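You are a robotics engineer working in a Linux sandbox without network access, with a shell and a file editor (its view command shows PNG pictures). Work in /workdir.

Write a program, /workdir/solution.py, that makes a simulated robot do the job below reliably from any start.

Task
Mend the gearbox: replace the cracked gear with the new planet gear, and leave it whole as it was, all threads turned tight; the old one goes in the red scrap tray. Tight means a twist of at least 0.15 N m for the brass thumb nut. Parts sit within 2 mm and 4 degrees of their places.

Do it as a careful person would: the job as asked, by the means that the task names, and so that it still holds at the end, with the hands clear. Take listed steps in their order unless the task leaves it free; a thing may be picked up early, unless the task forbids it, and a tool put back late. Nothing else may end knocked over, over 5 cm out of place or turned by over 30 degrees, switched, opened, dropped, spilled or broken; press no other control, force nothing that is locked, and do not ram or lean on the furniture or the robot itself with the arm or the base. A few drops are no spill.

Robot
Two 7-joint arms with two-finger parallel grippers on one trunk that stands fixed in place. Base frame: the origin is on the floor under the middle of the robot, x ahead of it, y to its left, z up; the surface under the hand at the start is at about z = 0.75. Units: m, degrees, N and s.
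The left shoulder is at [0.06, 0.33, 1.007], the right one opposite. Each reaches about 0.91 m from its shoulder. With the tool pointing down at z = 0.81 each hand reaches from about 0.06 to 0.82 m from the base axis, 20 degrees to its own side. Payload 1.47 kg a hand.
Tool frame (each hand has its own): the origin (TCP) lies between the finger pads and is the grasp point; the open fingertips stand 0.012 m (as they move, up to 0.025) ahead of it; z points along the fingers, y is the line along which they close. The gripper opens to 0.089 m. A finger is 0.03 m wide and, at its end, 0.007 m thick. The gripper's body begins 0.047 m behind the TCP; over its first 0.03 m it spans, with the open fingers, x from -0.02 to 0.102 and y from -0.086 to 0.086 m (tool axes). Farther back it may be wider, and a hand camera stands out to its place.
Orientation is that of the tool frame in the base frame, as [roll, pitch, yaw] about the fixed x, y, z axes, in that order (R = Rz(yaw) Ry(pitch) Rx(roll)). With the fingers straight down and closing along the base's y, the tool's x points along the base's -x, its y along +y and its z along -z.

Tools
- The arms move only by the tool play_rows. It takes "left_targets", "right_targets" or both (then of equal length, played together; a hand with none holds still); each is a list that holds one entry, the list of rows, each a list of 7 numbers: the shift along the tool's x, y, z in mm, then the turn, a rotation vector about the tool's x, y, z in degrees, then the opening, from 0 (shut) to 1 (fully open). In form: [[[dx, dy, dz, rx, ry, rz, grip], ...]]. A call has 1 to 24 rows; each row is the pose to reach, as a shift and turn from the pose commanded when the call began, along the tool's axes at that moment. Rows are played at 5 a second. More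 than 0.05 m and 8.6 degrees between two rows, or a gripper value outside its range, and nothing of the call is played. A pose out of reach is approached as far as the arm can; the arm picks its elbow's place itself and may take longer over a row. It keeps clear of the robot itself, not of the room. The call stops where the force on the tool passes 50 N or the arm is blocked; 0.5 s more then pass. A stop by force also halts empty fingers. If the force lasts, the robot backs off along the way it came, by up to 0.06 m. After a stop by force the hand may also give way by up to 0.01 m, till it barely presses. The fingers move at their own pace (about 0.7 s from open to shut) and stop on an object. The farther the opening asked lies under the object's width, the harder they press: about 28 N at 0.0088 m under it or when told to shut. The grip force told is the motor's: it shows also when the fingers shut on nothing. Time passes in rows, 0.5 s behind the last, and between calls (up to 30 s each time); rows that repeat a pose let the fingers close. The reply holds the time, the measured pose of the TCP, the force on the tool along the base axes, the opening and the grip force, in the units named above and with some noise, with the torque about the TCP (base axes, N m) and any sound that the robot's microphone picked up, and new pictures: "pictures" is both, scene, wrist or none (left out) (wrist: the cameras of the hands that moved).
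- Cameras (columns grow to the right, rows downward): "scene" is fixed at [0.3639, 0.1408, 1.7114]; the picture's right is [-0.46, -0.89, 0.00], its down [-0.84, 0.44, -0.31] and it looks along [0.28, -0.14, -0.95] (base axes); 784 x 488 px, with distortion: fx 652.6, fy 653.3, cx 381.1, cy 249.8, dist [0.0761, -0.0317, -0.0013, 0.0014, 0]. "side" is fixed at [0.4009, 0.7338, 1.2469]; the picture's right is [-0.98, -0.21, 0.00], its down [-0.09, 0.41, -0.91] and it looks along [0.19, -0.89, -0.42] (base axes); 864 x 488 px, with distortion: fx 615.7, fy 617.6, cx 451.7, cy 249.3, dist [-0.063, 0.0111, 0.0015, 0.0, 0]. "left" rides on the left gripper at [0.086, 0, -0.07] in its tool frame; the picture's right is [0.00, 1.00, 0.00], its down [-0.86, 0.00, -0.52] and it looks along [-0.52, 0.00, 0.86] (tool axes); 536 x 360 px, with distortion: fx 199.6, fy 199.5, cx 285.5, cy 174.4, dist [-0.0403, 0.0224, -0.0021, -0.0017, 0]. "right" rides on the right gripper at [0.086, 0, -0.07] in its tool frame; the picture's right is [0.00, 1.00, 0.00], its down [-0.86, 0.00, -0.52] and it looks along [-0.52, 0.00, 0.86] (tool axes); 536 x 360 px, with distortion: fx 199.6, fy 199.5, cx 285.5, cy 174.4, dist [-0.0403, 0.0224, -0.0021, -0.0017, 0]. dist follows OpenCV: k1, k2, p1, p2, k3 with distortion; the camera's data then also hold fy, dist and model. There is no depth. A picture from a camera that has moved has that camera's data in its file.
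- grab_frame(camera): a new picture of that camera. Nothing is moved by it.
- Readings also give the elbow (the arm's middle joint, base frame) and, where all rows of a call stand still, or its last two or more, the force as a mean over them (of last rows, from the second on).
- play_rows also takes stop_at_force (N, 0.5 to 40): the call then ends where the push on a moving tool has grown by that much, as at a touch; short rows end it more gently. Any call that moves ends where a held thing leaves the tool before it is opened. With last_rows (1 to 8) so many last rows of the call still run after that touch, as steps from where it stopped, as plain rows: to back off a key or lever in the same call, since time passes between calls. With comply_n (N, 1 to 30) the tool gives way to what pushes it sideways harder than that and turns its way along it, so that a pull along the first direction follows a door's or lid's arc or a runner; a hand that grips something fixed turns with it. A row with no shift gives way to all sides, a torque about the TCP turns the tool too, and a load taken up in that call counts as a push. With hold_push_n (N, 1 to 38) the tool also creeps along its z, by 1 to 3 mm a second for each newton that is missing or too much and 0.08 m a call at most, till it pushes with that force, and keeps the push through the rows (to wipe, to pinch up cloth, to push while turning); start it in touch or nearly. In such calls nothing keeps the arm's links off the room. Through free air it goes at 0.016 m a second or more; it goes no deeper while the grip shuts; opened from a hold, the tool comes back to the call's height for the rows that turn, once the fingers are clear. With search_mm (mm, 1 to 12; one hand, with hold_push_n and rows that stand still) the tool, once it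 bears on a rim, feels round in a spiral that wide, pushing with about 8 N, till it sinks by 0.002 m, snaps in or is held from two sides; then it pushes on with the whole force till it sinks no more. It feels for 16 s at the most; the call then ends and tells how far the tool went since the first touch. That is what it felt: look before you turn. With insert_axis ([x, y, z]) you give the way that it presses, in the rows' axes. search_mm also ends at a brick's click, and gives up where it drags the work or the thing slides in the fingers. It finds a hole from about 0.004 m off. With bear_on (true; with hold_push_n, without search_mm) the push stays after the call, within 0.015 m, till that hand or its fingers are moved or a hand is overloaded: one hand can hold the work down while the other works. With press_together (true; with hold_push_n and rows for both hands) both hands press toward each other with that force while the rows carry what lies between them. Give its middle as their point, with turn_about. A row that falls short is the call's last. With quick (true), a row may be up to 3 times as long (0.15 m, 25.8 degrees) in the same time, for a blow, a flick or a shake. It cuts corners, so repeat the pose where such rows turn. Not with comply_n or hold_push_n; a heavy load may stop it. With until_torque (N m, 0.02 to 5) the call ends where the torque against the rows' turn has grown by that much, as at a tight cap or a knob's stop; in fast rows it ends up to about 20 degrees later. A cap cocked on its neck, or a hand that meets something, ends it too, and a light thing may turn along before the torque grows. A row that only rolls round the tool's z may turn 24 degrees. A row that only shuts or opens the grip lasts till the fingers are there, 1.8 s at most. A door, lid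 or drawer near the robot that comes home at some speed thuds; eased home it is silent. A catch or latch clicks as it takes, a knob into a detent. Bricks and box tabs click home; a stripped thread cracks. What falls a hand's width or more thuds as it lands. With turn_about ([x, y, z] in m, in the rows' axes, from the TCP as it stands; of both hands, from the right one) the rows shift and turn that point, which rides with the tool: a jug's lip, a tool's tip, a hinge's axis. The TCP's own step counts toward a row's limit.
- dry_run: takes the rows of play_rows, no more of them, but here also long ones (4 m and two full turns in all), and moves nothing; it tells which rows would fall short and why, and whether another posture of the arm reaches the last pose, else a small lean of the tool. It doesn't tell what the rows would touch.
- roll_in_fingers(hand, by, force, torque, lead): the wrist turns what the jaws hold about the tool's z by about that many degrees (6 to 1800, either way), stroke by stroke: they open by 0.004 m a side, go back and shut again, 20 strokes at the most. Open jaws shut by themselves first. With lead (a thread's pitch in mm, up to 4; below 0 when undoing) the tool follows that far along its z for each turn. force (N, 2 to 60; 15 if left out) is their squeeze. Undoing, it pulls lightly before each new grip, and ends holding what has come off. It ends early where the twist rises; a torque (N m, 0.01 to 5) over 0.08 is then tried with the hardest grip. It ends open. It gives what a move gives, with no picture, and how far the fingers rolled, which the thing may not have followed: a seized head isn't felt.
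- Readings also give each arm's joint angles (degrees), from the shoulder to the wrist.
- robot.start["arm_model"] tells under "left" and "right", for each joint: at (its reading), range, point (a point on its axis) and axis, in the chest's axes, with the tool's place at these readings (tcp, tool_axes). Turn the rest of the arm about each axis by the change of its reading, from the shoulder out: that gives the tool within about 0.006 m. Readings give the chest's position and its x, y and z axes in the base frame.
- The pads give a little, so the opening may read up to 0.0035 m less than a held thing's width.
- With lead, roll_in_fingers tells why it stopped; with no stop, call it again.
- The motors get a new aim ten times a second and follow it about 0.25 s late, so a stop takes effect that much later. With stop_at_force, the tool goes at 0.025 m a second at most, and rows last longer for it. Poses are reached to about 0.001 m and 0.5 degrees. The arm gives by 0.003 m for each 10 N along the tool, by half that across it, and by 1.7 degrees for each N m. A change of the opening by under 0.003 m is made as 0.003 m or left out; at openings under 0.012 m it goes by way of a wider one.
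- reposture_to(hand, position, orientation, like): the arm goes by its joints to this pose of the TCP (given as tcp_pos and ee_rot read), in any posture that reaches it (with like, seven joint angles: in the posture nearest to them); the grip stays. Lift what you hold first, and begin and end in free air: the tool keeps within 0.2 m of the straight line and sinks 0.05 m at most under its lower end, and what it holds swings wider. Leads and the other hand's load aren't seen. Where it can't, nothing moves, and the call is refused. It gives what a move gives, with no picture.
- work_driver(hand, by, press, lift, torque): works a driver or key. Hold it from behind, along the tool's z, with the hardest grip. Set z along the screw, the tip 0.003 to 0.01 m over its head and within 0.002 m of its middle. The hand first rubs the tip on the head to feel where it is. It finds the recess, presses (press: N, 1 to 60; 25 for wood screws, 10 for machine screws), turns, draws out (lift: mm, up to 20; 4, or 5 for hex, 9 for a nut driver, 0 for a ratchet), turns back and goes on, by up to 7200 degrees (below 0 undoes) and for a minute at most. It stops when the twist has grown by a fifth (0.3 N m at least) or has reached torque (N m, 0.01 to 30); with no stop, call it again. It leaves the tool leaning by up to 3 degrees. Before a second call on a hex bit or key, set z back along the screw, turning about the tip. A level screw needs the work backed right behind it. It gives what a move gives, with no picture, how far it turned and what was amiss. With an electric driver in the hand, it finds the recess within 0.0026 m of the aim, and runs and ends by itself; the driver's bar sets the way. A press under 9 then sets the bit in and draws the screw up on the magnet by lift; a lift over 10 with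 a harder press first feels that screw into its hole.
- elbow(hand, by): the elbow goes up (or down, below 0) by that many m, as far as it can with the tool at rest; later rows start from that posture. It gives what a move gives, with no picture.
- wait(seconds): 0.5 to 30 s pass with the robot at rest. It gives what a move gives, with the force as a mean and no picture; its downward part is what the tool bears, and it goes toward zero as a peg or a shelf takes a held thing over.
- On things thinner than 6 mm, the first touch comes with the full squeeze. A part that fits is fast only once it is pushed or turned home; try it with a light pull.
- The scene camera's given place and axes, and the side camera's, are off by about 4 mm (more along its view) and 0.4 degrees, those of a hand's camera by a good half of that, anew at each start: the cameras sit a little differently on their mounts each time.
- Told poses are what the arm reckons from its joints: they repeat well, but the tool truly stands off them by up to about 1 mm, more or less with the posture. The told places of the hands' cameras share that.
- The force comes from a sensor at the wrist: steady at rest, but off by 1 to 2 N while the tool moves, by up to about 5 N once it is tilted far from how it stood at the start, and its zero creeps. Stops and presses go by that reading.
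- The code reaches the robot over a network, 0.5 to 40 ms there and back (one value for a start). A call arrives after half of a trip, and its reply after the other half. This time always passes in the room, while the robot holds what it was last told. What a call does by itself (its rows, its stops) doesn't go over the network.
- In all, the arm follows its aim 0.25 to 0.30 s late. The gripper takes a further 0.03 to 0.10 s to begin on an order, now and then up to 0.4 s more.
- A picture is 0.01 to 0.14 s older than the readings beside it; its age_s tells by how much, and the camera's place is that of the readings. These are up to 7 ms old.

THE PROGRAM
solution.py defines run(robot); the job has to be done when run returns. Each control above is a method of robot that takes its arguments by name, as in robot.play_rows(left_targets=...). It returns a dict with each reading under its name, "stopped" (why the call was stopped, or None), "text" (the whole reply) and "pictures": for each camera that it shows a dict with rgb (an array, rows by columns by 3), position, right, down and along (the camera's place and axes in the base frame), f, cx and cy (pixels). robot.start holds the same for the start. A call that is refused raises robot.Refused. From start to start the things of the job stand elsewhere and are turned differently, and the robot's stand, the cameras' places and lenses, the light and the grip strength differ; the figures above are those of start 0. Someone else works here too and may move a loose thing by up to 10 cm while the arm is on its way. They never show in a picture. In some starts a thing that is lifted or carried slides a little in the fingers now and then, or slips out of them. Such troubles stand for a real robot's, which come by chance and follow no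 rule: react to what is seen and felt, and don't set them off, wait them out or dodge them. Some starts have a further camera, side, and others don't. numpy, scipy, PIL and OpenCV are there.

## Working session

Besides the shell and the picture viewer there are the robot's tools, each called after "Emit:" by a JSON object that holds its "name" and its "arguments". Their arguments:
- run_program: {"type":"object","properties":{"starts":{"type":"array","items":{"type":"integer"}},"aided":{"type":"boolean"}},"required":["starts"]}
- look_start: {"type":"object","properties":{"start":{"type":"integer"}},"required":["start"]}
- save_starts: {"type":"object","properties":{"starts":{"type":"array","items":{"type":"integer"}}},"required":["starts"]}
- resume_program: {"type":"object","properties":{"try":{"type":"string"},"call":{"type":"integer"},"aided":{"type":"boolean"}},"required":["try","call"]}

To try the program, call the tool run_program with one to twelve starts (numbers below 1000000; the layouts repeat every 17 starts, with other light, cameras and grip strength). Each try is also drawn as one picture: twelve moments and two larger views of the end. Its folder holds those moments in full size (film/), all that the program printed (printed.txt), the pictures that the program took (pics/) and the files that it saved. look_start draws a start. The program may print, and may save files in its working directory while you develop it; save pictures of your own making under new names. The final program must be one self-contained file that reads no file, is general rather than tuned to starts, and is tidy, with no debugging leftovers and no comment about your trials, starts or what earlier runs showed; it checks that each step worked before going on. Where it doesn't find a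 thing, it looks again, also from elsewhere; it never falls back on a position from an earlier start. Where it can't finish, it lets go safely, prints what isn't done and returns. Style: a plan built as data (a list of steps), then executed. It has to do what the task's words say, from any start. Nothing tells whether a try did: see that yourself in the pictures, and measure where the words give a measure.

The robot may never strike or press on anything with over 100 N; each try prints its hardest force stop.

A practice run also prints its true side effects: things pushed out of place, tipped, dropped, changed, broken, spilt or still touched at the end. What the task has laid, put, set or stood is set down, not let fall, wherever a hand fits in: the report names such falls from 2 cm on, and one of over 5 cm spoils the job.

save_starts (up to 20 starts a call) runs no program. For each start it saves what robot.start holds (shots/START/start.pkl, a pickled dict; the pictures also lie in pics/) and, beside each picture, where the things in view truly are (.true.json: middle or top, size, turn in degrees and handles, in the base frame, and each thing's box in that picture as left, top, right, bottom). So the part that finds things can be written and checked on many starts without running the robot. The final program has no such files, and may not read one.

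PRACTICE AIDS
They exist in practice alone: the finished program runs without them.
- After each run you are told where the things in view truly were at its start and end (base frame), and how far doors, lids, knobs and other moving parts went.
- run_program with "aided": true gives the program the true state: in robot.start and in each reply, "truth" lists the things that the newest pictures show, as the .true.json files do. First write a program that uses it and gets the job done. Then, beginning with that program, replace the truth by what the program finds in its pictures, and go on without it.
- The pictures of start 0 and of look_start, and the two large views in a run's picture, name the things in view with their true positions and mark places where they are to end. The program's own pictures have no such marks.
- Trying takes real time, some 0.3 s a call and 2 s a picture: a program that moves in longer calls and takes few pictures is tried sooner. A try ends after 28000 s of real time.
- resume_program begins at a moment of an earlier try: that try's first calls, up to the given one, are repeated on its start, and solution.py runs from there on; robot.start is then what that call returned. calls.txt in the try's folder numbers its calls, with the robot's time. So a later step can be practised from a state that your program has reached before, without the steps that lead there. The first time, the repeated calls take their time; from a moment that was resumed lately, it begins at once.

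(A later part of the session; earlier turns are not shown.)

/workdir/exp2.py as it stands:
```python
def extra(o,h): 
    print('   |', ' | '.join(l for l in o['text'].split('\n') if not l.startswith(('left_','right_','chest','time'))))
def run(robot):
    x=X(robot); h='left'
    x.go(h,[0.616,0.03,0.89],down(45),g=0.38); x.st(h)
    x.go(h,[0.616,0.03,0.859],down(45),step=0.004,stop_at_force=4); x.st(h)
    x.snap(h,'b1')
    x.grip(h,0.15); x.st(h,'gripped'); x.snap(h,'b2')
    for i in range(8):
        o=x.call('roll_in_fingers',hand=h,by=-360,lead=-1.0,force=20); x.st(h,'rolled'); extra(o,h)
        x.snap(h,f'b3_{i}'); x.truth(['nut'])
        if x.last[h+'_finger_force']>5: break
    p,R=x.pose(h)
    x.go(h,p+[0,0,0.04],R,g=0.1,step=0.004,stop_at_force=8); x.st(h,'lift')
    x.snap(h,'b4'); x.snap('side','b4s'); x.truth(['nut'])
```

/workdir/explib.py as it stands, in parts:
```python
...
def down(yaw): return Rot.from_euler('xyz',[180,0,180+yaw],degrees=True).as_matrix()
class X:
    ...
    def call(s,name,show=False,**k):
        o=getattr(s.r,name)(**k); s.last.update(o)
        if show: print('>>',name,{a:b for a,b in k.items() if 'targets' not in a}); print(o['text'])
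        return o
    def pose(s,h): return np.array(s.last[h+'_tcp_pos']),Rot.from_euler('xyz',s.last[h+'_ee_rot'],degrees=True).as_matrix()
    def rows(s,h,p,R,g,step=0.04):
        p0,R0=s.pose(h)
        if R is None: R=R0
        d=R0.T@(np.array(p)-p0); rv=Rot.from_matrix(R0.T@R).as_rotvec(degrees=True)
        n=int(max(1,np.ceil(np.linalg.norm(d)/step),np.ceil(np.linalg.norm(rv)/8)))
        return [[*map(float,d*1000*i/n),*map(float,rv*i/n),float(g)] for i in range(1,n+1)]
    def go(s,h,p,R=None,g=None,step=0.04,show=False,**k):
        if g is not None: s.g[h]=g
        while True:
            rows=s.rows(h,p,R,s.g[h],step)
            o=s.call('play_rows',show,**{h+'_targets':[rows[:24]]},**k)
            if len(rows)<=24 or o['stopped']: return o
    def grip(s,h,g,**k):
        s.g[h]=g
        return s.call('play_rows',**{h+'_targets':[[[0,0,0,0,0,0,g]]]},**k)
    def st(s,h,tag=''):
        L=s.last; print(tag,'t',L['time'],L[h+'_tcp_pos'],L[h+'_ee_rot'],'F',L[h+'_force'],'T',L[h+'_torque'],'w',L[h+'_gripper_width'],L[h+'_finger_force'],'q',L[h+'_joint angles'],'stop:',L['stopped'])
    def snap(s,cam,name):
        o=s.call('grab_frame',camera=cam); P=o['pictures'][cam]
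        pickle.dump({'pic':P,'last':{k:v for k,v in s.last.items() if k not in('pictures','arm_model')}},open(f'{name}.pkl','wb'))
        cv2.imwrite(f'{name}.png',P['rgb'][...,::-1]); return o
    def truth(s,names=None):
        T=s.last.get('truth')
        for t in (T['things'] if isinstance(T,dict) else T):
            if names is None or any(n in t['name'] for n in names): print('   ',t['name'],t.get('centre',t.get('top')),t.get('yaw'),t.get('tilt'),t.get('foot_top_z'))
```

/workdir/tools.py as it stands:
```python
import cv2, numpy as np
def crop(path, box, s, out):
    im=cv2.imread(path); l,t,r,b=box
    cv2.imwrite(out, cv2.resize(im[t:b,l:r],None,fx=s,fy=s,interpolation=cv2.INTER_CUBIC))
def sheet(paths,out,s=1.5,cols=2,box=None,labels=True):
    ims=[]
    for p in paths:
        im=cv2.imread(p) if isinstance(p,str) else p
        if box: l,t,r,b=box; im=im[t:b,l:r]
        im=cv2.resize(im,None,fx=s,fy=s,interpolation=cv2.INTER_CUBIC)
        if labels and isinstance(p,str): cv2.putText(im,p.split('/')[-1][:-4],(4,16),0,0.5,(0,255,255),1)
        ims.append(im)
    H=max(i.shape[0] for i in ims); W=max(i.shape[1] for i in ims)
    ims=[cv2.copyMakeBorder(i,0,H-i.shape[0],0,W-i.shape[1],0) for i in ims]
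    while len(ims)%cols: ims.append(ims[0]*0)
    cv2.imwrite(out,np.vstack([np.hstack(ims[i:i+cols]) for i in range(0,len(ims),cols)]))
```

Emit:
{"name": "run_program", "arguments": {"starts": [0], "aided": true}}

```text
start 0: the program ran to its end; ended at 208 s after 20 calls; force stops 0; side effects: gb nut is still touched; picture: runs/003_start0/film.png
truly, at the start (base frame, m): sun gear middle [0.586, 0.03, 0.811], turned -90.0 degrees; planet gear middle [0.616, 0.03, 0.811], turned 10.0 degrees; planet gear middle [0.583, 0.2, 0.762], turned 28.0 degrees; planet gear middle [0.571, 0.004, 0.811], turned -110.0 degrees; ring gear middle [0.586, 0.03, 0.811], turned -90.0 degrees; gearbox cover middle [0.586, 0.03, 0.826], turned -90.0 degrees; brass thumb nut middle [0.616, 0.03, 0.837], turned -90.0 degrees; brass thumb nut middle [0.571, 0.056, 0.837], turned -90.0 degrees; brass thumb nut middle [0.571, 0.004, 0.837], turned -90.0 degrees; cracked gear middle [0.571, 0.056, 0.811], turned 130.0 degrees; scrap top [0.693, -0.154, 0.756], turned 91.0 degrees; nozzle case middle [0.471, 0.365, 0.773], turned -90.0 degrees; glue stick middle [0.561, 0.365, 0.793], turned -90.0 degrees; grease pot middle [0.471, 0.445, 0.771], turned -90.0 degrees; cleaner bottle middle [0.561, 0.445, 0.8], turned -90.0 degrees; red scrap tray middle [0.693, -0.154, 0.763], turned 91.0 degrees
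truly, at the end (base frame, m): sun gear middle [0.586, 0.03, 0.811], turned -90.0 degrees; planet gear middle [0.616, 0.03, 0.811], turned 10.0 degrees; planet gear middle [0.583, 0.2, 0.762], turned 28.0 degrees; planet gear middle [0.571, 0.004, 0.811], turned -110.0 degrees; ring gear middle [0.586, 0.03, 0.811], turned -90.0 degrees; gearbox cover middle [0.586, 0.03, 0.826], turned -90.0 degrees; brass thumb nut middle [0.616, 0.03, 0.887], turned -104.0 degrees; brass thumb nut middle [0.571, 0.056, 0.837], turned -90.0 degrees; brass thumb nut middle [0.571, 0.004, 0.837], turned -90.0 degrees; cracked gear middle [0.571, 0.056, 0.811], turned 130.0 degrees; scrap top [0.693, -0.154, 0.756], turned 91.0 degrees; red scrap tray middle [0.693, -0.154, 0.763], turned 91.0 degrees; gearbox leaflet middle [0.863, -0.001, 0.885], turned -90.0 degrees; glue stick middle [0.561, 0.365, 0.793], turned -90.0 degrees; nozzle case middle [0.471, 0.365, 0.773], turned -90.0 degrees; cleaner bottle middle [0.561, 0.445, 0.8], turned -90.0 degrees
37] -90.0 0 [0.83, 0.845]
rolled t 73.7 [0.6161, 0.0301, 0.8587] [-179.7, -0.1, 44.4] F [0.0, 0.2, -0.3] T [-0.02, 0.0, 0.0] w 0.0345 0.1 q [41.6, 39.0, -18.1, 81.6, 12.5, 61.7, 65.7] stop: None
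   | fingers rolled: -360.0 | strokes: 4
    brass thumb nut [0.616, 0.03, 0.839] -106.0 0 [0.831, 0.846]
    brass thumb nut [0.571, 0.056, 0.837] -90.0 0 [0.83, 0.845]
    brass thumb nut [0.571, 0.004, 0.837] -90.0 0 [0.83, 0.845]
rolled t 107.0 [0.6159, 0.03, 0.8593] [-179.6, 0.0, 44.7] F [0.0, 0.2, -0.2] T [-0.02, 0.0, 0.0] w 0.0345 0.0 q [36.9, 38.3, -11.6, 81.5, 7.9, 61.4, 68.6] stop: None
   | fingers rolled: -360.0 | strokes: 4
    brass thumb nut [0.616, 0.03, 0.84] -105.0 0 [0.832, 0.847]
    brass thumb nut [0.571, 0.056, 0.837] -90.0 0 [0.83, 0.845]
    brass thumb nut [0.571, 0.004, 0.837] -90.0 0 [0.83, 0.845]
rolled t 140.3 [0.6159, 0.0299, 0.8601] [-179.5, -0.2, 44.9] F [0.2, 0.3, -0.2] T [-0.05, 0.04, 0.0] w 0.0345 0.1 q [34.4, 38.0, -8.0, 81.4, 5.2, 61.4, 70.4] stop: None
   | fingers rolled: -360.0 | strokes: 4
    brass thumb nut [0.616, 0.03, 0.841] -105.0 0 [0.833, 0.848]
    brass thumb nut [0.571, 0.056, 0.837] -90.0 0 [0.83, 0.845]
    brass thumb nut [0.571, 0.004, 0.837] -90.0 0 [0.83, 0.845]
rolled t 173.9 [0.6154, 0.0294, 0.8612] [-179.3, -0.4, 45.2] F [0.0, -0.1, -0.1] T [0.02, 0.01, -0.01] w 0.0347 0.0 q [33.1, 37.8, -6.2, 81.3, 3.7, 61.6, 71.6] stop: None
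   | fingers rolled: -360.0 | strokes: 4
    brass thumb nut [0.616, 0.03, 0.841] -105.0 0 [0.834, 0.849]
    brass thumb nut [0.571, 0.056, 0.837] -90.0 0 [0.83, 0.845]
    brass thumb nut [0.571, 0.004, 0.837] -90.0 0 [0.83, 0.845]
rolled t 205.1 [0.6157, 0.0295, 0.8662] [-178.6, -0.1, 45.3] F [0.1, 0.5, -0.7] T [-0.07, 0.01, 0.0] w 0.0228 27.4 q [32.2, 38.2, -5.0, 79.6, 3.0, 63.7, 72.1] stop: it has come off its thread and is still held
   | fingers rolled: -360.0 | strokes: 4 | stopped: it has come off its thread and is still held
    brass thumb nut [0.616, 0.03, 0.847] -104.0 1 [0.839, 0.855]
    brass thumb nut [0.571, 0.056, 0.837] -90.0 0 [0.83, 0.845]
    brass thumb nut [0.571, 0.004, 0.837] -90.0 0 [0.83, 0.845]
lift t 207.9 [0.6158, 0.0293, 0.9064] [-178.6, -0.1, 45.3] F [-0.2, 0.1, -1.2] T [-0.01, -0.02, -0.01] w 0.0228 28.0 q [32.1, 36.2, -5.1, 76.1, 2.8, 69.2, 72.3] stop: None
    brass thumb nut [0.616, 0.03, 0.887] -104.0 1 [0.88, 0.895]
    brass thumb nut [0.571, 0.056, 0.837] -90.0 0 [0.83, 0.845]
    brass thumb nut [0.571, 0.004, 0.837] -90.0 0 [0.83, 0.845]
```

```bash
cd /workdir; head -12 runs/003_start0/printed.txt; python3 -c "
from tools import *
d='runs/003_start0/'
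sheet([d+n+'.png' for n in ('b1','b2','b3_0','b3_3','b3_5','b4')],'v/a.png',2.2,3,(170,90,400,330))
crop(d+'b4s.png',(350,180,520,370),5,'v/b.png')
"
```

```text
 t 2.2 [0.6168, 0.0296, 0.891] [179.9, -0.1, -134.9] F [-0.1, 0.2, 0.0] T [-0.04, -0.02, 0.0] w 0.034 0.1 q [37.5, 36.5, -12.8, 79.3, 8.4, 65.3, -111.3] stop: None
 t 4.6 [0.616, 0.0303, 0.8581] [179.9, -0.1, -135.0] F [-0.2, 0.2, -0.3] T [-0.03, -0.03, 0.0] w 0.034 0.0 q [37.2, 38.1, -12.1, 82.0, 8.6, 60.9, -111.5] stop: None
gripped t 5.8 [0.6157, 0.0302, 0.8575] [-179.7, 0.0, -134.9] F [1.0, 0.0, -0.3] T [-0.02, 0.05, 0.01] w 0.0228 25.4 q [37.3, 37.8, -12.1, 82.8, 8.6, 60.0, -111.5] stop: None
rolled t 37.6 [0.6155, 0.0299, 0.858] [-179.9, -0.2, 44.5] F [-0.2, 0.1, -0.3] T [-0.01, -0.05, 0.0] w 0.0345 0.0 q [49.9, 41.3, -29.8, 81.6, 21.3, 62.8, 61.0] stop: None
   | fingers rolled: -360.0 | strokes: 4
    brass thumb nut [0.616, 0.03, 0.838] -105.0 0 [0.831, 0.846]
    brass thumb nut [0.571, 0.056, 0.837] -90.0 0 [0.83, 0.845]
    brass thumb nut [0.571, 0.004, 0.837] -90.0 0 [0.83, 0.845]
rolled t 73.7 [0.6161, 0.0301, 0.8587] [-179.7, -0.1, 44.4] F [0.0, 0.2, -0.3] T [-0.02, 0.0, 0.0] w 0.0345 0.1 q [41.6, 39.0, -18.1, 81.6, 12.5, 61.7, 65.7] stop: None
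   | fingers rolled: -360.0 | strokes: 4
    brass thumb nut [0.616, 0.03, 0.839] -106.0 0 [0.831, 0.846]
    brass thumb nut [0.571, 0.056, 0.837] -90.0 0 [0.83, 0.845]
```

View /workdir/v/a.png

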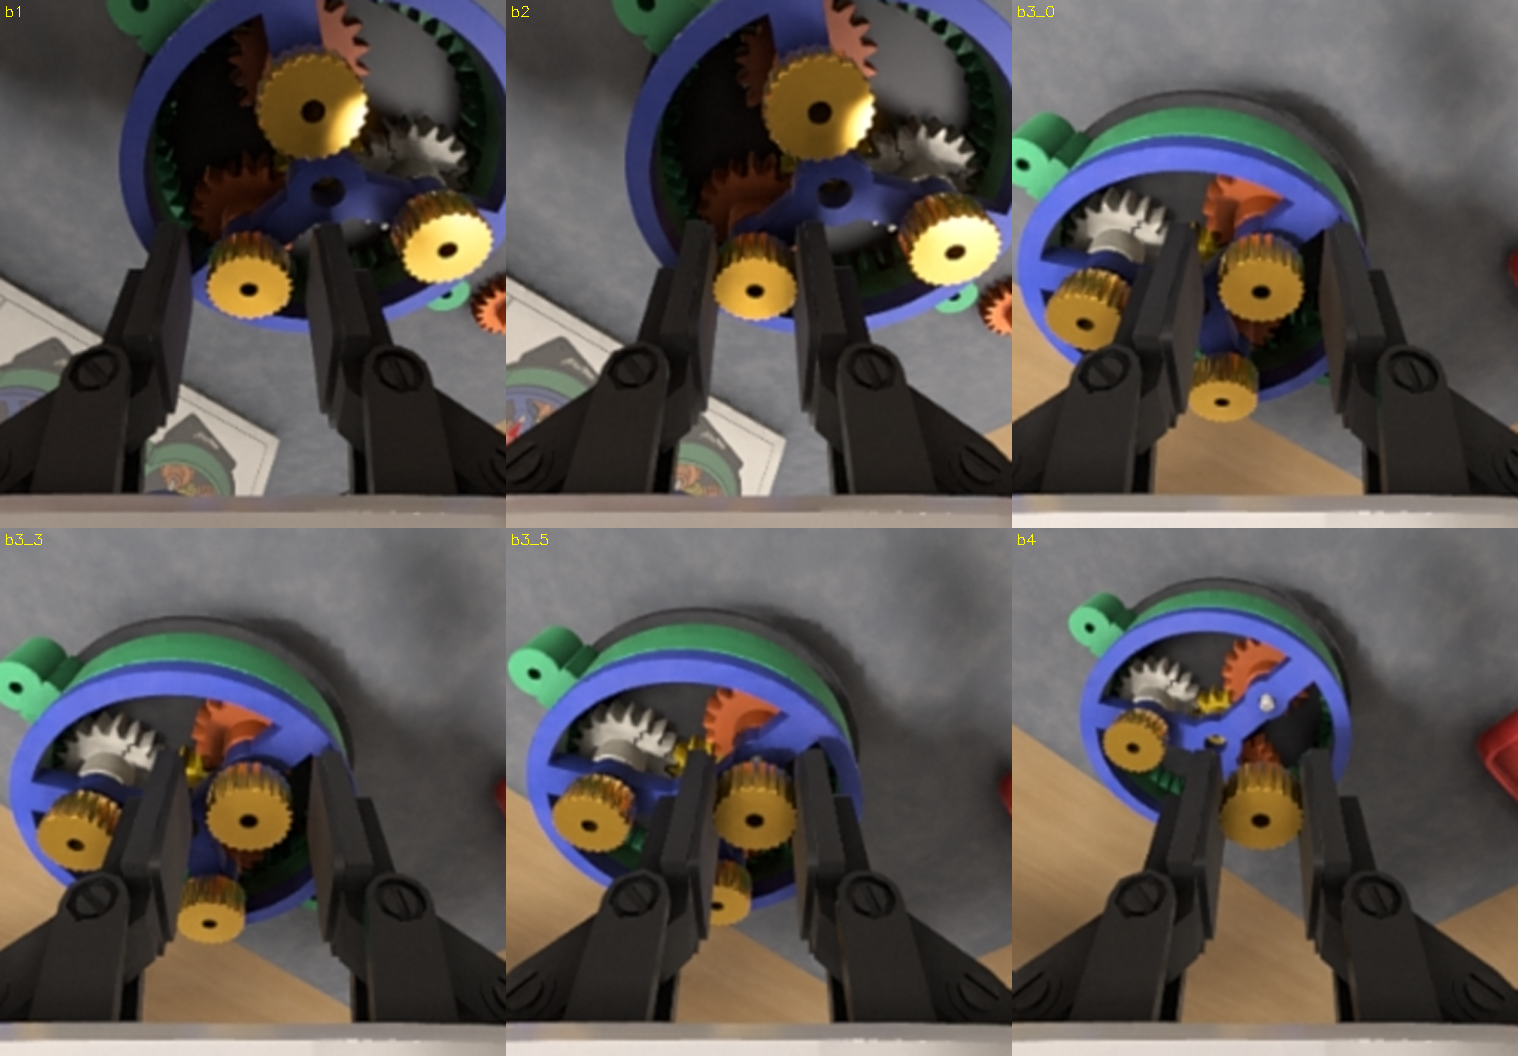

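View /workdir/v/b.png

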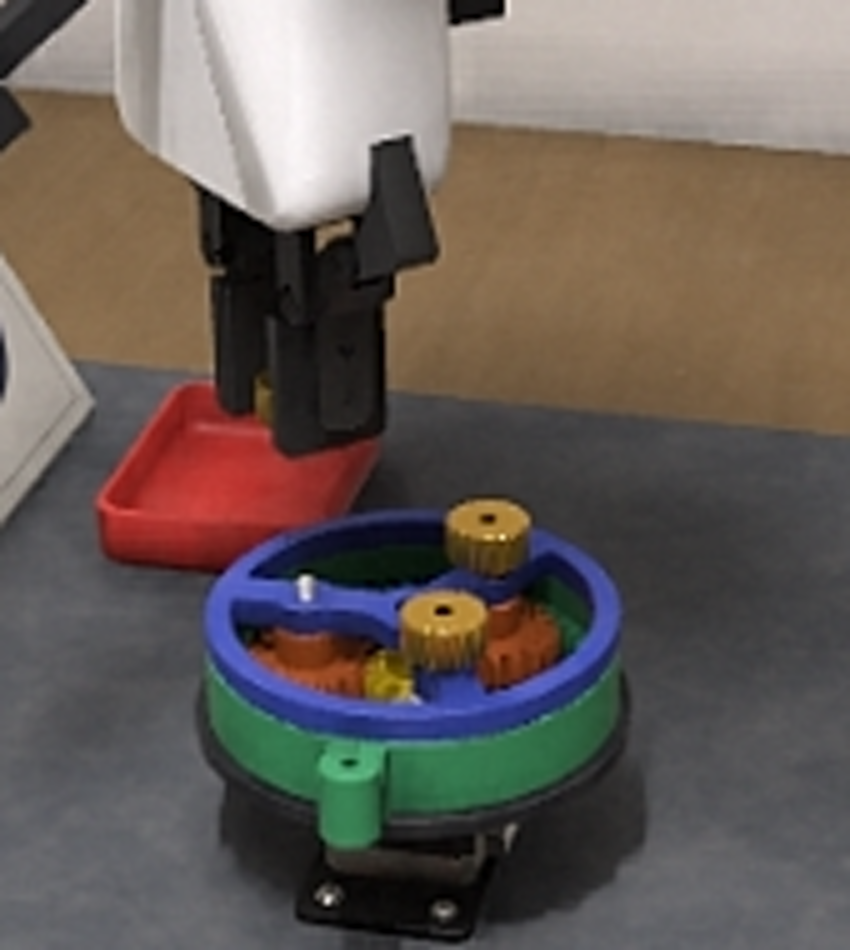

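```bash
cd /workdir; ls -l --time-style=full-iso runs/003_start0/ exp2.py | awk '{print $7,$9}' | sort | sed -n '1,40p' | tr '\n' ';'; python3 -c "
from tools import *
import glob
sheet(sorted(glob.glob('runs/003_start0/film/*.png')),'v/a.png',0.5,4)
"
```

```text
 ; ; ;00:00:00.000000000 calls.txt;00:00:00.000000000 film.png;01:56:20.013283720 exp2.py;01:56:28.586053529 solution.py;01:56:31.779549989 b1.pkl;01:56:31.786430629 b1.png;01:56:33.849103835 b2.pkl;01:56:33.858430705 b2.png;01:57:09.194042109 b3_0.pkl;01:57:09.202431997 b3_0.png;01:57:41.052520870 b3_1.pkl;01:57:41.058433161 b3_1.png;01:58:05.398434051 b3_2.pkl;01:58:05.402434051 b3_2.png;01:58:26.556822327 b3_3.pkl;01:58:26.562434824 b3_3.png;01:58:50.279378763 b3_4.pkl;01:58:50.286435691 b3_4.png;01:59:11.989876949 b3_5.pkl;01:59:11.998436485 b3_5.png;01:59:14.667679490 b4.pkl;01:59:14.674436583 b4.png;01:59:15.200765068 pics;01:59:15.217794677 b4s.pkl;01:59:15.234436603 b4s.png;01:59:15.234436603 printed.txt;01:59:29.306437118 film;
```

View /workdir/v/a.png

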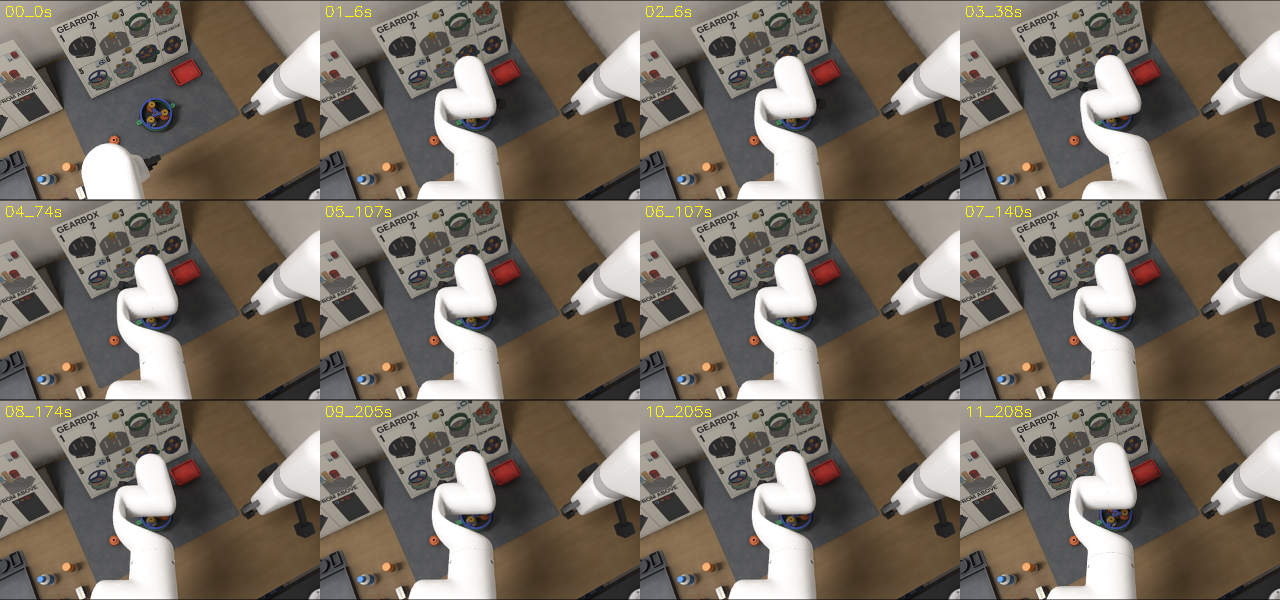

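```bash
cd /workdir; cat >> explib.py <<'E'
    def rel(s,h,rows,**k):
        s.g[h]=rows[-1][6]
        return s.call('play_rows',**{h+'_targets':[[list(map(float,r)) for r in rows]]},**k)
    def settle(s,h,p,R,n=3,tol=0.0002):
        for i in range(n):
            p0,R0=s.pose(h)
            if np.linalg.norm(p0-p)<tol and np.degrees(Rot.from_matrix(R0.T@R).magnitude())<0.16: break
            s.go(h,p,R)
    def roll(s,h,deg,dz=0,g=None,step=24,**k):
        g=s.g[h] if g is None else g
        n=int(np.ceil(abs(deg)/step))
        return s.rel(h,[[0,0,dz*i/n,0,0,deg*i/n,g] for i in range(1,n+1)],**k)
    def extra(s,o):
        t=' | '.join(l for l in o['text'].split('\n') if not l.startswith(('left_','right_','chest','time','left joints','right joints')))
        if t: print('   |',t)
E
cat > exp3.py <<'E'
def run(robot):
    x=X(robot); h='left'
    P=np.array([0.616,0.03,0.875])
    x.go(h,P,down(0),g=0.36); x.st(h)
    for d in (0.2,0.2,0.2,0.2,-0.2,-0.2,-0.2,-0.2,-0.2):
        x.rel(h,[[d,0,0,0,0,0,0.36]]); print(d,x.last['left_tcp_pos'],x.last['left_ee_rot'])
    for i in range(3): x.go(h,P,down(0)); x.st(h,'fix')
    P[2]=0.858
    x.go(h,P,down(0),step=0.004); x.settle(h,P,down(0)); x.st(h,'at')
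    for i in range(10):
        x.grip(h,0.12); x.st(h,'grip')
        o=x.roll(h,-288,dz=-0.64); x.st(h,'turn'); x.extra(o)
        x.rel(h,[[0,0,-1.5,0,0,0,0.12]]); x.st(h,'pull'); x.truth(['nut']) if i==0 else None
        if x.last['left_force'][2]>-2: break
        x.rel(h,[[0,0,1.5,0,0,0,0.12],[0,0,1.5,0,0,0,0.36]])
        x.roll(h,288); x.st(h,'back')
    p,R=x.pose(h)
    x.go(h,p+[0,0,0.03],R,step=0.005,stop_at_force=8); x.st(h,'lift')
    x.snap(h,'c1'); x.truth(['nut'])
E
cat explib.py exp3.py > solution.py
```

```text
(no output)
```

Emit:
{"name": "run_program", "arguments": {"starts": [0], "aided": true}}

```text
start 0: the program ran to its end; ended at 77 s after 52 calls; force stops 0; side effects: gb nut is still touched; picture: runs/004_start0/film.png
truly, at the start (base frame, m): sun gear middle [0.586, 0.03, 0.811], turned -90.0 degrees; planet gear middle [0.616, 0.03, 0.811], turned 10.0 degrees; planet gear middle [0.583, 0.2, 0.762], turned 28.0 degrees; planet gear middle [0.571, 0.004, 0.811], turned -110.0 degrees; ring gear middle [0.586, 0.03, 0.811], turned -90.0 degrees; gearbox cover middle [0.586, 0.03, 0.826], turned -90.0 degrees; brass thumb nut middle [0.616, 0.03, 0.837], turned -90.0 degrees; brass thumb nut middle [0.571, 0.056, 0.837], turned -90.0 degrees; brass thumb nut middle [0.571, 0.004, 0.837], turned -90.0 degrees; cracked gear middle [0.571, 0.056, 0.811], turned 130.0 degrees; scrap top [0.693, -0.154, 0.756], turned 91.0 degrees; nozzle case middle [0.471, 0.365, 0.773], turned -90.0 degrees; glue stick middle [0.561, 0.365, 0.793], turned -90.0 degrees; grease pot middle [0.471, 0.445, 0.771], turned -90.0 degrees; cleaner bottle middle [0.561, 0.445, 0.8], turned -90.0 degrees; red scrap tray middle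 [0.693, -0.154, 0.763], turned 91.0 degrees
truly, at the end (base frame, m): sun gear middle [0.586, 0.03, 0.811], turned -90.0 degrees; planet gear middle [0.616, 0.03, 0.811], turned 10.0 degrees; planet gear middle [0.583, 0.2, 0.762], turned 28.0 degrees; planet gear middle [0.571, 0.004, 0.811], turned -110.0 degrees; ring gear middle [0.586, 0.03, 0.811], turned -90.0 degrees; gearbox cover middle [0.586, 0.03, 0.826], turned -90.0 degrees; brass thumb nut middle [0.616, 0.03, 0.842], turned 114.0 degrees; brass thumb nut middle [0.571, 0.056, 0.837], turned -90.0 degrees; brass thumb nut middle [0.571, 0.004, 0.837], turned -90.0 degrees; cracked gear middle [0.571, 0.056, 0.811], turned 130.0 degrees; scrap top [0.693, -0.154, 0.756], turned 91.0 degrees; red scrap tray middle [0.693, -0.154, 0.763], turned 91.0 degrees; gearbox leaflet middle [0.863, -0.001, 0.885], turned -90.0 degrees; glue stick middle [0.561, 0.365, 0.793], turned -90.0 degrees; nozzle case middle [0.471, 0.365, 0.773], turned -90.0 degrees; cleaner bottle middle [0.561, 0.445, 0.8], turned -90.0 degrees
-0.01, 0.0] w 0.032 0.1 q [37.4, 38.1, -12.5, 81.8, 9.2, 61.2, -157.2] stop: None
grip t 54.3 [0.6163, 0.0302, 0.8606] [-179.7, -0.2, 179.8] F [-0.2, 0.0, -0.2] T [-0.01, -0.01, -0.02] w 0.0228 27.8 q [37.4, 38.1, -12.6, 81.8, 9.2, 61.2, -157.2] stop: None
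turn t 57.3 [0.6161, 0.0297, 0.861] [-179.8, 0.0, 107.8] F [-2.0, -2.1, -0.3] T [-0.11, -0.04, -0.02] w 0.0228 27.5 q [66.7, 54.7, -60.6, 78.9, 47.9, 73.8, 111.5] stop: None
pull t 58.0 [0.6161, 0.0297, 0.861] [-179.8, 0.0, 107.9] F [-1.2, -2.3, -2.1] T [-0.02, -0.06, 0.0] w 0.0228 27.6 q [66.8, 54.7, -60.6, 79.0, 47.9, 73.7, 111.6] stop: None
back t 62.2 [0.6159, 0.0302, 0.8612] [-179.8, -0.4, 179.4] F [-0.1, 0.4, -0.5] T [-0.04, -0.02, 0.02] w 0.0315 0.0 q [36.6, 38.0, -11.4, 81.6, 8.3, 61.5, -157.0] stop: None
grip t 63.1 [0.616, 0.0302, 0.8611] [-179.9, -0.3, -180.0] F [0.1, 0.2, -0.5] T [-0.01, 0.01, 0.0] w 0.0223 27.9 q [36.7, 38.0, -11.6, 81.6, 8.4, 61.4, -156.5] stop: None
turn t 66.2 [0.6158, 0.0301, 0.8617] [-179.8, 0.2, 107.8] F [-0.7, 0.7, -0.2] T [-0.03, -0.03, -0.01] w 0.0228 28.5 q [66.8, 54.4, -60.5, 79.2, 47.8, 73.6, 111.4] stop: None
pull t 67.0 [0.6158, 0.0301, 0.8617] [-179.8, 0.2, 107.8] F [0.6, 0.1, -2.3] T [-0.02, -0.01, 0.01] w 0.0228 27.5 q [66.8, 54.4, -60.4, 79.2, 47.8, 73.5, 111.4] stop: None
back t 71.2 [0.6159, 0.0303, 0.8613] [179.9, -0.2, 179.5] F [0.1, 0.4, -0.1] T [-0.06, -0.01, 0.0] w 0.0315 0.1 q [38.0, 38.1, -13.2, 81.6, 9.3, 61.5, -157.4] stop: None
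grip t 72.1 [0.6158, 0.0301, 0.8613] [179.9, -0.3, 179.5] F [-0.3, -0.7, -0.3] T [-0.03, -0.07, -0.01] w 0.0228 27.7 q [38.0, 38.2, -13.2, 81.6, 9.3, 61.6, -157.4] stop: None
turn t 75.2 [0.6158, 0.0302, 0.862] [-179.8, 0.1, 108.0] F [-0.1, 0.7, -0.2] T [-0.02, 0.0, -0.02] w 0.0228 28.0 q [67.0, 54.8, -61.1, 79.1, 48.4, 73.9, 111.4] stop: None
pull t 76.0 [0.6158, 0.0302, 0.862] [-179.8, 0.1, 108.0] F [0.4, 0.4, -1.9] T [-0.03, -0.05, 0.0] w 0.0228 27.6 q [67.0, 54.8, -61.0, 79.1, 48.3, 73.9, 111.4] stop: None
lift t 77.0 [0.6158, 0.0303, 0.862] [-179.7, 0.1, 107.9] F [-0.7, 0.4, -0.1] T [-0.03, -0.01, -0.01] w 0.0228 27.8 q [66.8, 54.6, -60.8, 79.1, 48.1, 73.9, 111.4] stop: stopped in row 3 (left hand): the force on the tool changed by as much as was asked; the commanded pose now lies on the row's line, as far along as the tool got
    brass thumb nut [0.616, 0.03, 0.842] 114.0 0 [0.834, 0.849]
    brass thumb nut [0.571, 0.056, 0.837] -90.0 0 [0.83, 0.845]
    brass thumb nut [0.571, 0.004, 0.837] -90.0 0 [0.83, 0.845]
```

```bash
cd /workdir; head -32 runs/004_start0/printed.txt | sed 's/stop: None//'
```

```text
 t 3.0 [0.6159, 0.0295, 0.8755] [-179.9, 0.1, -179.9] F [-0.3, 0.3, -0.3] T [-0.04, -0.05, 0.0] w 0.032 0.0 q [36.4, 36.8, -11.0, 81.1, 7.5, 62.7, -155.8] 
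0.2 [0.6159, 0.0295, 0.8746] [-179.9, 0.0, -179.9]
0.2 [0.6159, 0.0295, 0.8745] [-179.9, 0.0, -179.9]
0.2 [0.6159, 0.0295, 0.8746] [-179.9, 0.1, -179.9]
0.2 [0.6149, 0.0299, 0.8746] [-179.9, 0.1, -179.9]
-0.2 [0.6149, 0.0299, 0.8746] [-179.9, 0.1, -179.9]
-0.2 [0.6159, 0.0292, 0.8746] [-179.9, 0.0, -179.9]
-0.2 [0.6159, 0.0291, 0.8746] [-179.9, 0.1, -179.9]
-0.2 [0.6159, 0.0291, 0.8746] [-179.9, 0.1, -179.9]
-0.2 [0.6159, 0.0291, 0.8746] [-179.9, 0.1, -179.9]
fix t 11.6 [0.6166, 0.0306, 0.8757] [-179.9, 0.1, -179.9] F [0.3, -0.1, -0.2] T [0.02, 0.04, 0.0] w 0.032 0.0 q [36.3, 36.8, -11.0, 81.1, 7.4, 62.7, -155.8] 
fix t 12.4 [0.6165, 0.0305, 0.8746] [179.8, -0.4, -179.9] F [-0.1, -0.1, -0.2] T [0.02, -0.02, 0.01] w 0.032 0.0 q [36.2, 37.4, -10.9, 80.3, 7.4, 63.5, -155.8] 
fix t 13.1 [0.6156, 0.0293, 0.8752] [-179.9, 0.1, 179.6] F [0.1, 0.4, -0.6] T [-0.06, 0.01, 0.0] w 0.032 0.2 q [36.3, 36.8, -10.8, 81.2, 7.3, 62.6, -156.2] 
at t 17.2 [0.6156, 0.0306, 0.8576] [-179.9, 0.0, -179.9] F [-0.1, 0.1, -0.9] T [0.0, -0.04, 0.0] w 0.032 0.1 q [36.1, 37.8, -10.5, 82.4, 7.4, 60.4, -155.8] 
grip t 18.2 [0.6156, 0.0303, 0.8576] [-179.9, 0.0, 179.6] F [0.4, -1.2, -0.3] T [0.01, 0.02, 0.0] w 0.0228 27.9 q [36.0, 37.8, -10.3, 82.5, 7.4, 60.3, -156.3] 
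turn t 21.1 [0.6157, 0.0301, 0.8585] [-179.8, 0.1, 108.0] F [-0.6, 0.8, 0.0] T [-0.07, -0.03, 0.02] w 0.0223 27.8 q [66.8, 54.7, -60.3, 79.4, 47.9, 73.2, 111.5] 
pull t 21.9 [0.6157, 0.0301, 0.8585] [-179.8, 0.1, 107.8] F [1.0, 0.2, -4.1] T [-0.04, -0.07, 0.02] w 0.0223 27.9 q [66.8, 54.6, -60.2, 79.4, 47.8, 73.2, 111.4] 
    brass thumb nut [0.616, 0.03, 0.838] -175.0 0 [0.831, 0.846]
    brass thumb nut [0.571, 0.056, 0.837] -90.0 0 [0.83, 0.845]
    brass thumb nut [0.571, 0.004, 0.837] -90.0 0 [0.83, 0.845]
back t 26.2 [0.6157, 0.0303, 0.8586] [179.9, -0.2, 179.6] F [-0.3, 0.2, -0.3] T [-0.02, -0.05, 0.0] w 0.0315 0.0 q [36.5, 38.1, -11.1, 81.9, 7.8, 61.0, -156.5] 
grip t 27.2 [0.6158, 0.0299, 0.8588] [180.0, -0.2, 179.6] F [0.2, -0.7, -0.6] T [-0.01, -0.03, -0.02] w 0.0228 27.9 q [36.5, 38.1, -11.1, 81.9, 7.9, 61.0, -156.5] 
turn t 30.2 [0.6159, 0.0299, 0.8595] [-179.8, 0.0, 107.9] F [-0.7, 0.4, -0.3] T [0.0, -0.05, -0.02] w 0.0228 27.9 q [66.8, 54.8, -60.6, 79.2, 48.1, 73.6, 111.5] 
pull t 31.0 [0.6159, 0.0299, 0.8595] [-179.8, 0.0, 107.9] F [0.6, 0.0, -2.5] T [-0.01, 0.01, 0.02] w 0.0228 27.9 q [66.8, 54.8, -60.5, 79.2, 48.0, 73.6, 111.5] 
back t 35.2 [0.616, 0.0302, 0.859] [-179.8, -0.3, 179.6] F [-0.3, 0.0, -0.1] T [-0.01, -0.05, 0.0] w 0.032 0.1 q [37.5, 38.2, -12.6, 81.9, 9.2, 61.1, -157.4] 
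grip t 36.1 [0.6159, 0.0301, 0.8587] [-179.8, -0.3, 179.6] F [0.1, -0.5, -0.3] T [-0.03, -0.04, -0.02] w 0.0228 28.0 q [37.5, 38.2, -12.6, 81.9, 9.3, 61.0, -157.4] 
turn t 39.1 [0.6159, 0.0301, 0.8597] [-179.9, 0.2, 107.7] F [0.0, 0.7, -0.6] T [-0.06, 0.05, 0.02] w 0.0228 28.0 q [67.0, 54.8, -60.8, 79.4, 48.4, 73.5, 111.1] 
pull t 39.9 [0.6159, 0.0301, 0.8597] [-179.8, 0.2, 107.7] F [1.5, 0.0, -4.4] T [-0.05, -0.01, 0.02] w 0.0228 27.7 q [67.0, 54.8, -60.7, 79.4, 48.3, 73.4, 111.1] 
back t 44.0 [0.6161, 0.0299, 0.8601] [-179.7, -0.3, 179.6] F [0.0, 0.0, -0.5] T [0.0, -0.01, 0.0] w 0.0315 0.0 q [37.6, 38.2, -12.7, 81.8, 9.3, 61.2, -157.4] 
grip t 45.2 [0.6161, 0.0301, 0.86] [-179.8, -0.3, 179.6] F [-0.2, 0.4, -0.5] T [-0.02, 0.0, -0.01] w 0.0228 27.8 q [37.6, 38.2, -12.7, 81.8, 9.3, 61.2, -157.4] 
turn t 48.2 [0.6159, 0.03, 0.8606] [-179.9, 0.2, 107.8] F [-0.7, 0.3, -0.5] T [-0.02, -0.01, 0.0] w 0.0228 27.9 q [67.0, 54.7, -60.7, 79.4, 48.1, 73.4, 111.3] 
pull t 49.0 [0.6159, 0.0301, 0.8606] [-179.9, 0.2, 107.7] F [0.0, 0.1, -2.4] T [-0.03, -0.09, 0.02] w 0.0228 27.6 q [67.0, 54.6, -60.6, 79.4, 48.1, 73.4, 111.3] 
```

```bash
cd /workdir; cat >> explib.py <<'E'
    def unscrew(s,h,xy,z=0.8585):
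        s.go(h,[*xy,0.89],down(0),g=0.36)
        s.go(h,[*xy,z],down(0),step=0.008)
        for i in range(12):
            s.grip(h,0.12)
            s.roll(h,-312,dz=-0.69); z0=s.pose(h)[0][2]
            s.rel(h,[[0,0,-3,0,0,0,0.12]]); z1=s.pose(h)[0][2]
            print('stroke',i,z0,z1,s.last[h+'_force'],s.last[h+'_joint angles'])
            if z1-z0>0.0015: break
            s.rel(h,[[0,0,3,0,0,0,0.12],[0,0,3,0,0,0,0.36],[0,0,3,0,0,0,0.36]]+[[0,0,3,0,0,24*k,0.36] for k in range(1,14)])
        p,R=s.pose(h)
        s.go(h,p+[0,0,0.025],R,step=0.01,stop_at_force=8); s.st(h,'lift')
        s.roll(h,312)
    def put(s,h,xy,z,R,g,zs=0.89):
        s.go(h,[*xy,zs],R); s.go(h,[*xy,z+0.008],R,step=0.03)
        s.go(h,[*xy,z-0.008],R,step=0.002,stop_at_force=2.5); s.st(h,'put')
        s.grip(h,g); s.go(h,[*xy,zs],R)
E
cat > exp4.py <<'E'
def run(robot):
    x=X(robot); h='left'
    x.go('right',[0.35,-0.35,1.07],down(0))
    S=[(0.616,0.03),(0.571,0.056),(0.571,0.004)]
    K=[(0.50,0.10),(0.50,0.16),(0.56,0.14)]
    for s,k in zip(S,K):
        x.unscrew(h,s)
        x.put(h,k,0.78,down(0),0.4)
    x.go(h,[0.56,0.14,0.83],down(0)); x.snap(h,'d0'); x.snap('side','d0s'); x.truth(['nut'])
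    x.go(h,[0.56,0.14,0.89],down(0))
    x.go(h,[0.636,0.03,0.88],down(0),g=0.6); x.snap(h,'d1')
    x.go(h,[0.612,0.03,0.875],down(0),g=0.30); x.snap(h,'d2')
    x.go(h,[0.612,0.03,0.8485],down(0),step=0.003,stop_at_force=3); x.st(h,'at cover'); x.snap(h,'d3')
    x.grip(h,0.0); x.st(h,'grip'); x.snap(h,'d4')
    x.go(h,[0.612,0.03,0.885],down(0),step=0.003,stop_at_force=8); x.st(h,'lift'); x.snap(h,'d5');x.snap('side','d5s'); x.truth(['cover','gear'])
    x.put(h,(0.62,-0.12),0.778,down(0),0.3); x.snap(h,'d6'); x.truth(['cover','tray'])
    x.go(h,[0.636,0.03,0.87],down(0),g=0.6); x.snap(h,'d7')
    x.go(h,[0.571,0.056,0.88],down(0),g=0.6); x.snap(h,'d8')
    x.go(h,[0.45,0.2,0.95],down(0),g=0.3); x.snap('side','d8s'); x.snap('scene','d8c')
E
cat explib.py exp4.py > solution.py
```

```text
(no output)
```

Emit:
{"name": "run_program", "arguments": {"starts": [0], "aided": true}}

```text
start 0: the program ran to its end; ended at 248 s after 137 calls; force stops 0; side effects: none; picture: runs/005_start0/film.png
truly, at the start (base frame, m): sun gear middle [0.586, 0.03, 0.811], turned -90.0 degrees; planet gear middle [0.616, 0.03, 0.811], turned 10.0 degrees; planet gear middle [0.583, 0.2, 0.762], turned 28.0 degrees; planet gear middle [0.571, 0.004, 0.811], turned -110.0 degrees; ring gear middle [0.586, 0.03, 0.811], turned -90.0 degrees; gearbox cover middle [0.586, 0.03, 0.826], turned -90.0 degrees; brass thumb nut middle [0.616, 0.03, 0.837], turned -90.0 degrees; brass thumb nut middle [0.571, 0.056, 0.837], turned -90.0 degrees; brass thumb nut middle [0.571, 0.004, 0.837], turned -90.0 degrees; cracked gear middle [0.571, 0.056, 0.811], turned 130.0 degrees; scrap top [0.693, -0.154, 0.756], turned 91.0 degrees; nozzle case middle [0.471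, 0.365, 0.773], turned -90.0 degrees; glue stick middle [0.561, 0.365, 0.793], turned -90.0 degrees; grease pot middle [0.471, 0.445, 0.771], turned -90.0 degrees; cleaner bottle middle [0.561, 0.445, 0.8], turned -90.0 degrees; red scrap tray middle [0.693, -0.154, 0.763], turned 91.0 degrees
truly, at the end (base frame, m): sun gear middle [0.586, 0.03, 0.811], turned -90.0 degrees; planet gear middle [0.616, 0.03, 0.811], turned 10.0 degrees; planet gear middle [0.583, 0.2, 0.762], turned 28.0 degrees; planet gear middle [0.571, 0.004, 0.811], turned -110.0 degrees; ring gear middle [0.586, 0.03, 0.811], turned -90.0 degrees; gearbox cover middle [0.594, -0.121, 0.756], turned -90.0 degrees; brass thumb nut middle [0.501, 0.099, 0.759], turned -30.0 degrees; brass thumb nut middle [0.501, 0.16, 0.759], turned -31.0 degrees; brass thumb nut middle [0.561, 0.141, 0.759], turned -34.0 degrees; cracked gear middle [0.571, 0.056, 0.811], turned 130.0 degrees; scrap top [0.693, -0.154, 0.756], turned 91.0 degrees; nozzle case middle [0.471, 0.365, 0.773], turned -90.0 degrees; glue stick middle [0.561, 0.365, 0.793], turned -90.0 degrees; grease pot middle [0.471, 0.445, 0.771], turned -90.0 degrees; cleaner bottle middle [0.561, 0.445, 0.8], turned -90.0 degrees; red scrap tray middle [0.693, -0.154, 0.763], turned 91.0 degrees
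]
stroke 3 0.8606 0.8606 [4.6, 2.0, -5.2] [78.4, 54.2, -67.0, 87.8, 51.3, 72.7, 136.7]
stroke 4 0.8619 0.8619 [4.1, 2.3, -5.1] [78.2, 54.6, -67.4, 87.2, 51.7, 73.5, 136.4]
stroke 5 0.8622 0.8622 [4.1, 1.9, -5.1] [78.3, 54.1, -67.0, 87.5, 51.1, 73.1, 136.6]
stroke 6 0.8629 0.866 [0.0, 0.0, -0.7] [78.7, 54.3, -67.8, 87.4, 51.5, 73.6, 136.3]
lift t 214.1 [0.57, 0.0038, 0.8908] [179.8, 0.1, 132.1] F [0.1, 0.1, -0.8] T [-0.01, 0.03, 0.0] w 0.0228 28.0 q [78.8, 52.4, -69.1, 85.9, 49.6, 75.9, 137.3] stop: None
put t 221.0 [0.5603, 0.1413, 0.7893] [-179.6, 0.1, -179.9] F [-0.5, 1.8, 0.6] T [-0.17, -0.02, -0.03] w 0.0228 28.4 q [38.4, 27.7, -18.9, 113.1, 13.7, 41.1, -168.7] stop: stopped in row 2 (left hand): the force on the tool changed by as much as was asked; the commanded pose now lies on the row's line, as far along as the tool got
    brass thumb nut [0.501, 0.099, 0.759] -30.0 0 [0.752, 0.767]
    brass thumb nut [0.501, 0.16, 0.759] -31.0 0 [0.752, 0.767]
    brass thumb nut [0.561, 0.141, 0.759] -34.0 0 [0.752, 0.767]
at cover t 230.3 [0.6122, 0.0296, 0.8486] [179.8, 0.1, -180.0] F [-0.1, 0.0, -0.3] T [0.0, -0.02, -0.01] w 0.0265 0.0 q [40.8, 38.6, -16.3, 83.7, 11.5, 59.4, -158.0] stop: None
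grip t 231.5 [0.6123, 0.0296, 0.8487] [179.8, 0.1, -180.0] F [0.2, 0.3, -0.1] T [-0.02, 0.02, 0.0] w 0.0168 28.0 q [40.8, 38.6, -16.3, 83.7, 11.5, 59.4, -158.0] stop: None
lift t 234.7 [0.6119, 0.0305, 0.8857] [-179.8, -0.1, 180.0] F [0.2, 0.1, -0.9] T [0.0, 0.03, -0.01] w 0.0168 28.1 q [41.9, 36.3, -18.4, 81.5, 12.2, 64.1, -158.5] stop: None
    sun gear [0.586, 0.03, 0.811] -90.0 0 [0.801, 0.821]
    planet gear [0.616, 0.03, 0.811] 10.0 0 [0.801, 0.821]
    planet gear [0.583, 0.2, 0.762] 28.0 0 [0.752, 0.772]
    planet gear [0.571, 0.004, 0.811] -110.0 0 [0.801, 0.821]
    ring gear [0.586, 0.03, 0.811] -90.0 0 [0.801, 0.821]
    gearbox cover [0.585, 0.03, 0.863] -90.0 0 [0.858, 0.867]
    cracked gear [0.571, 0.056, 0.811] 130.0 0 [0.801, 0.821]
    gearbox leaflet [0.863, -0.001, 0.885] -90.0 0 [0.752, 1.017]
put t 240.0 [0.6205, -0.1207, 0.7787] [-179.9, 0.1, -179.8] F [-0.2, -0.2, 0.1] T [0.02, -0.08, -0.02] w 0.0168 27.4 q [42.6, 70.2, -10.8, 38.2, 10.8, 72.1, -144.3] stop: stopped in row 7 (left hand): the force on the tool changed by as much as was asked; the commanded pose now lies on the row's line, as far along as the tool got
    gearbox cover [0.594, -0.121, 0.756] -90.0 0 [0.752, 0.76]
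    red scrap tray [0.693, -0.154, 0.763] 91.0 0 [0.752, 0.774]
```

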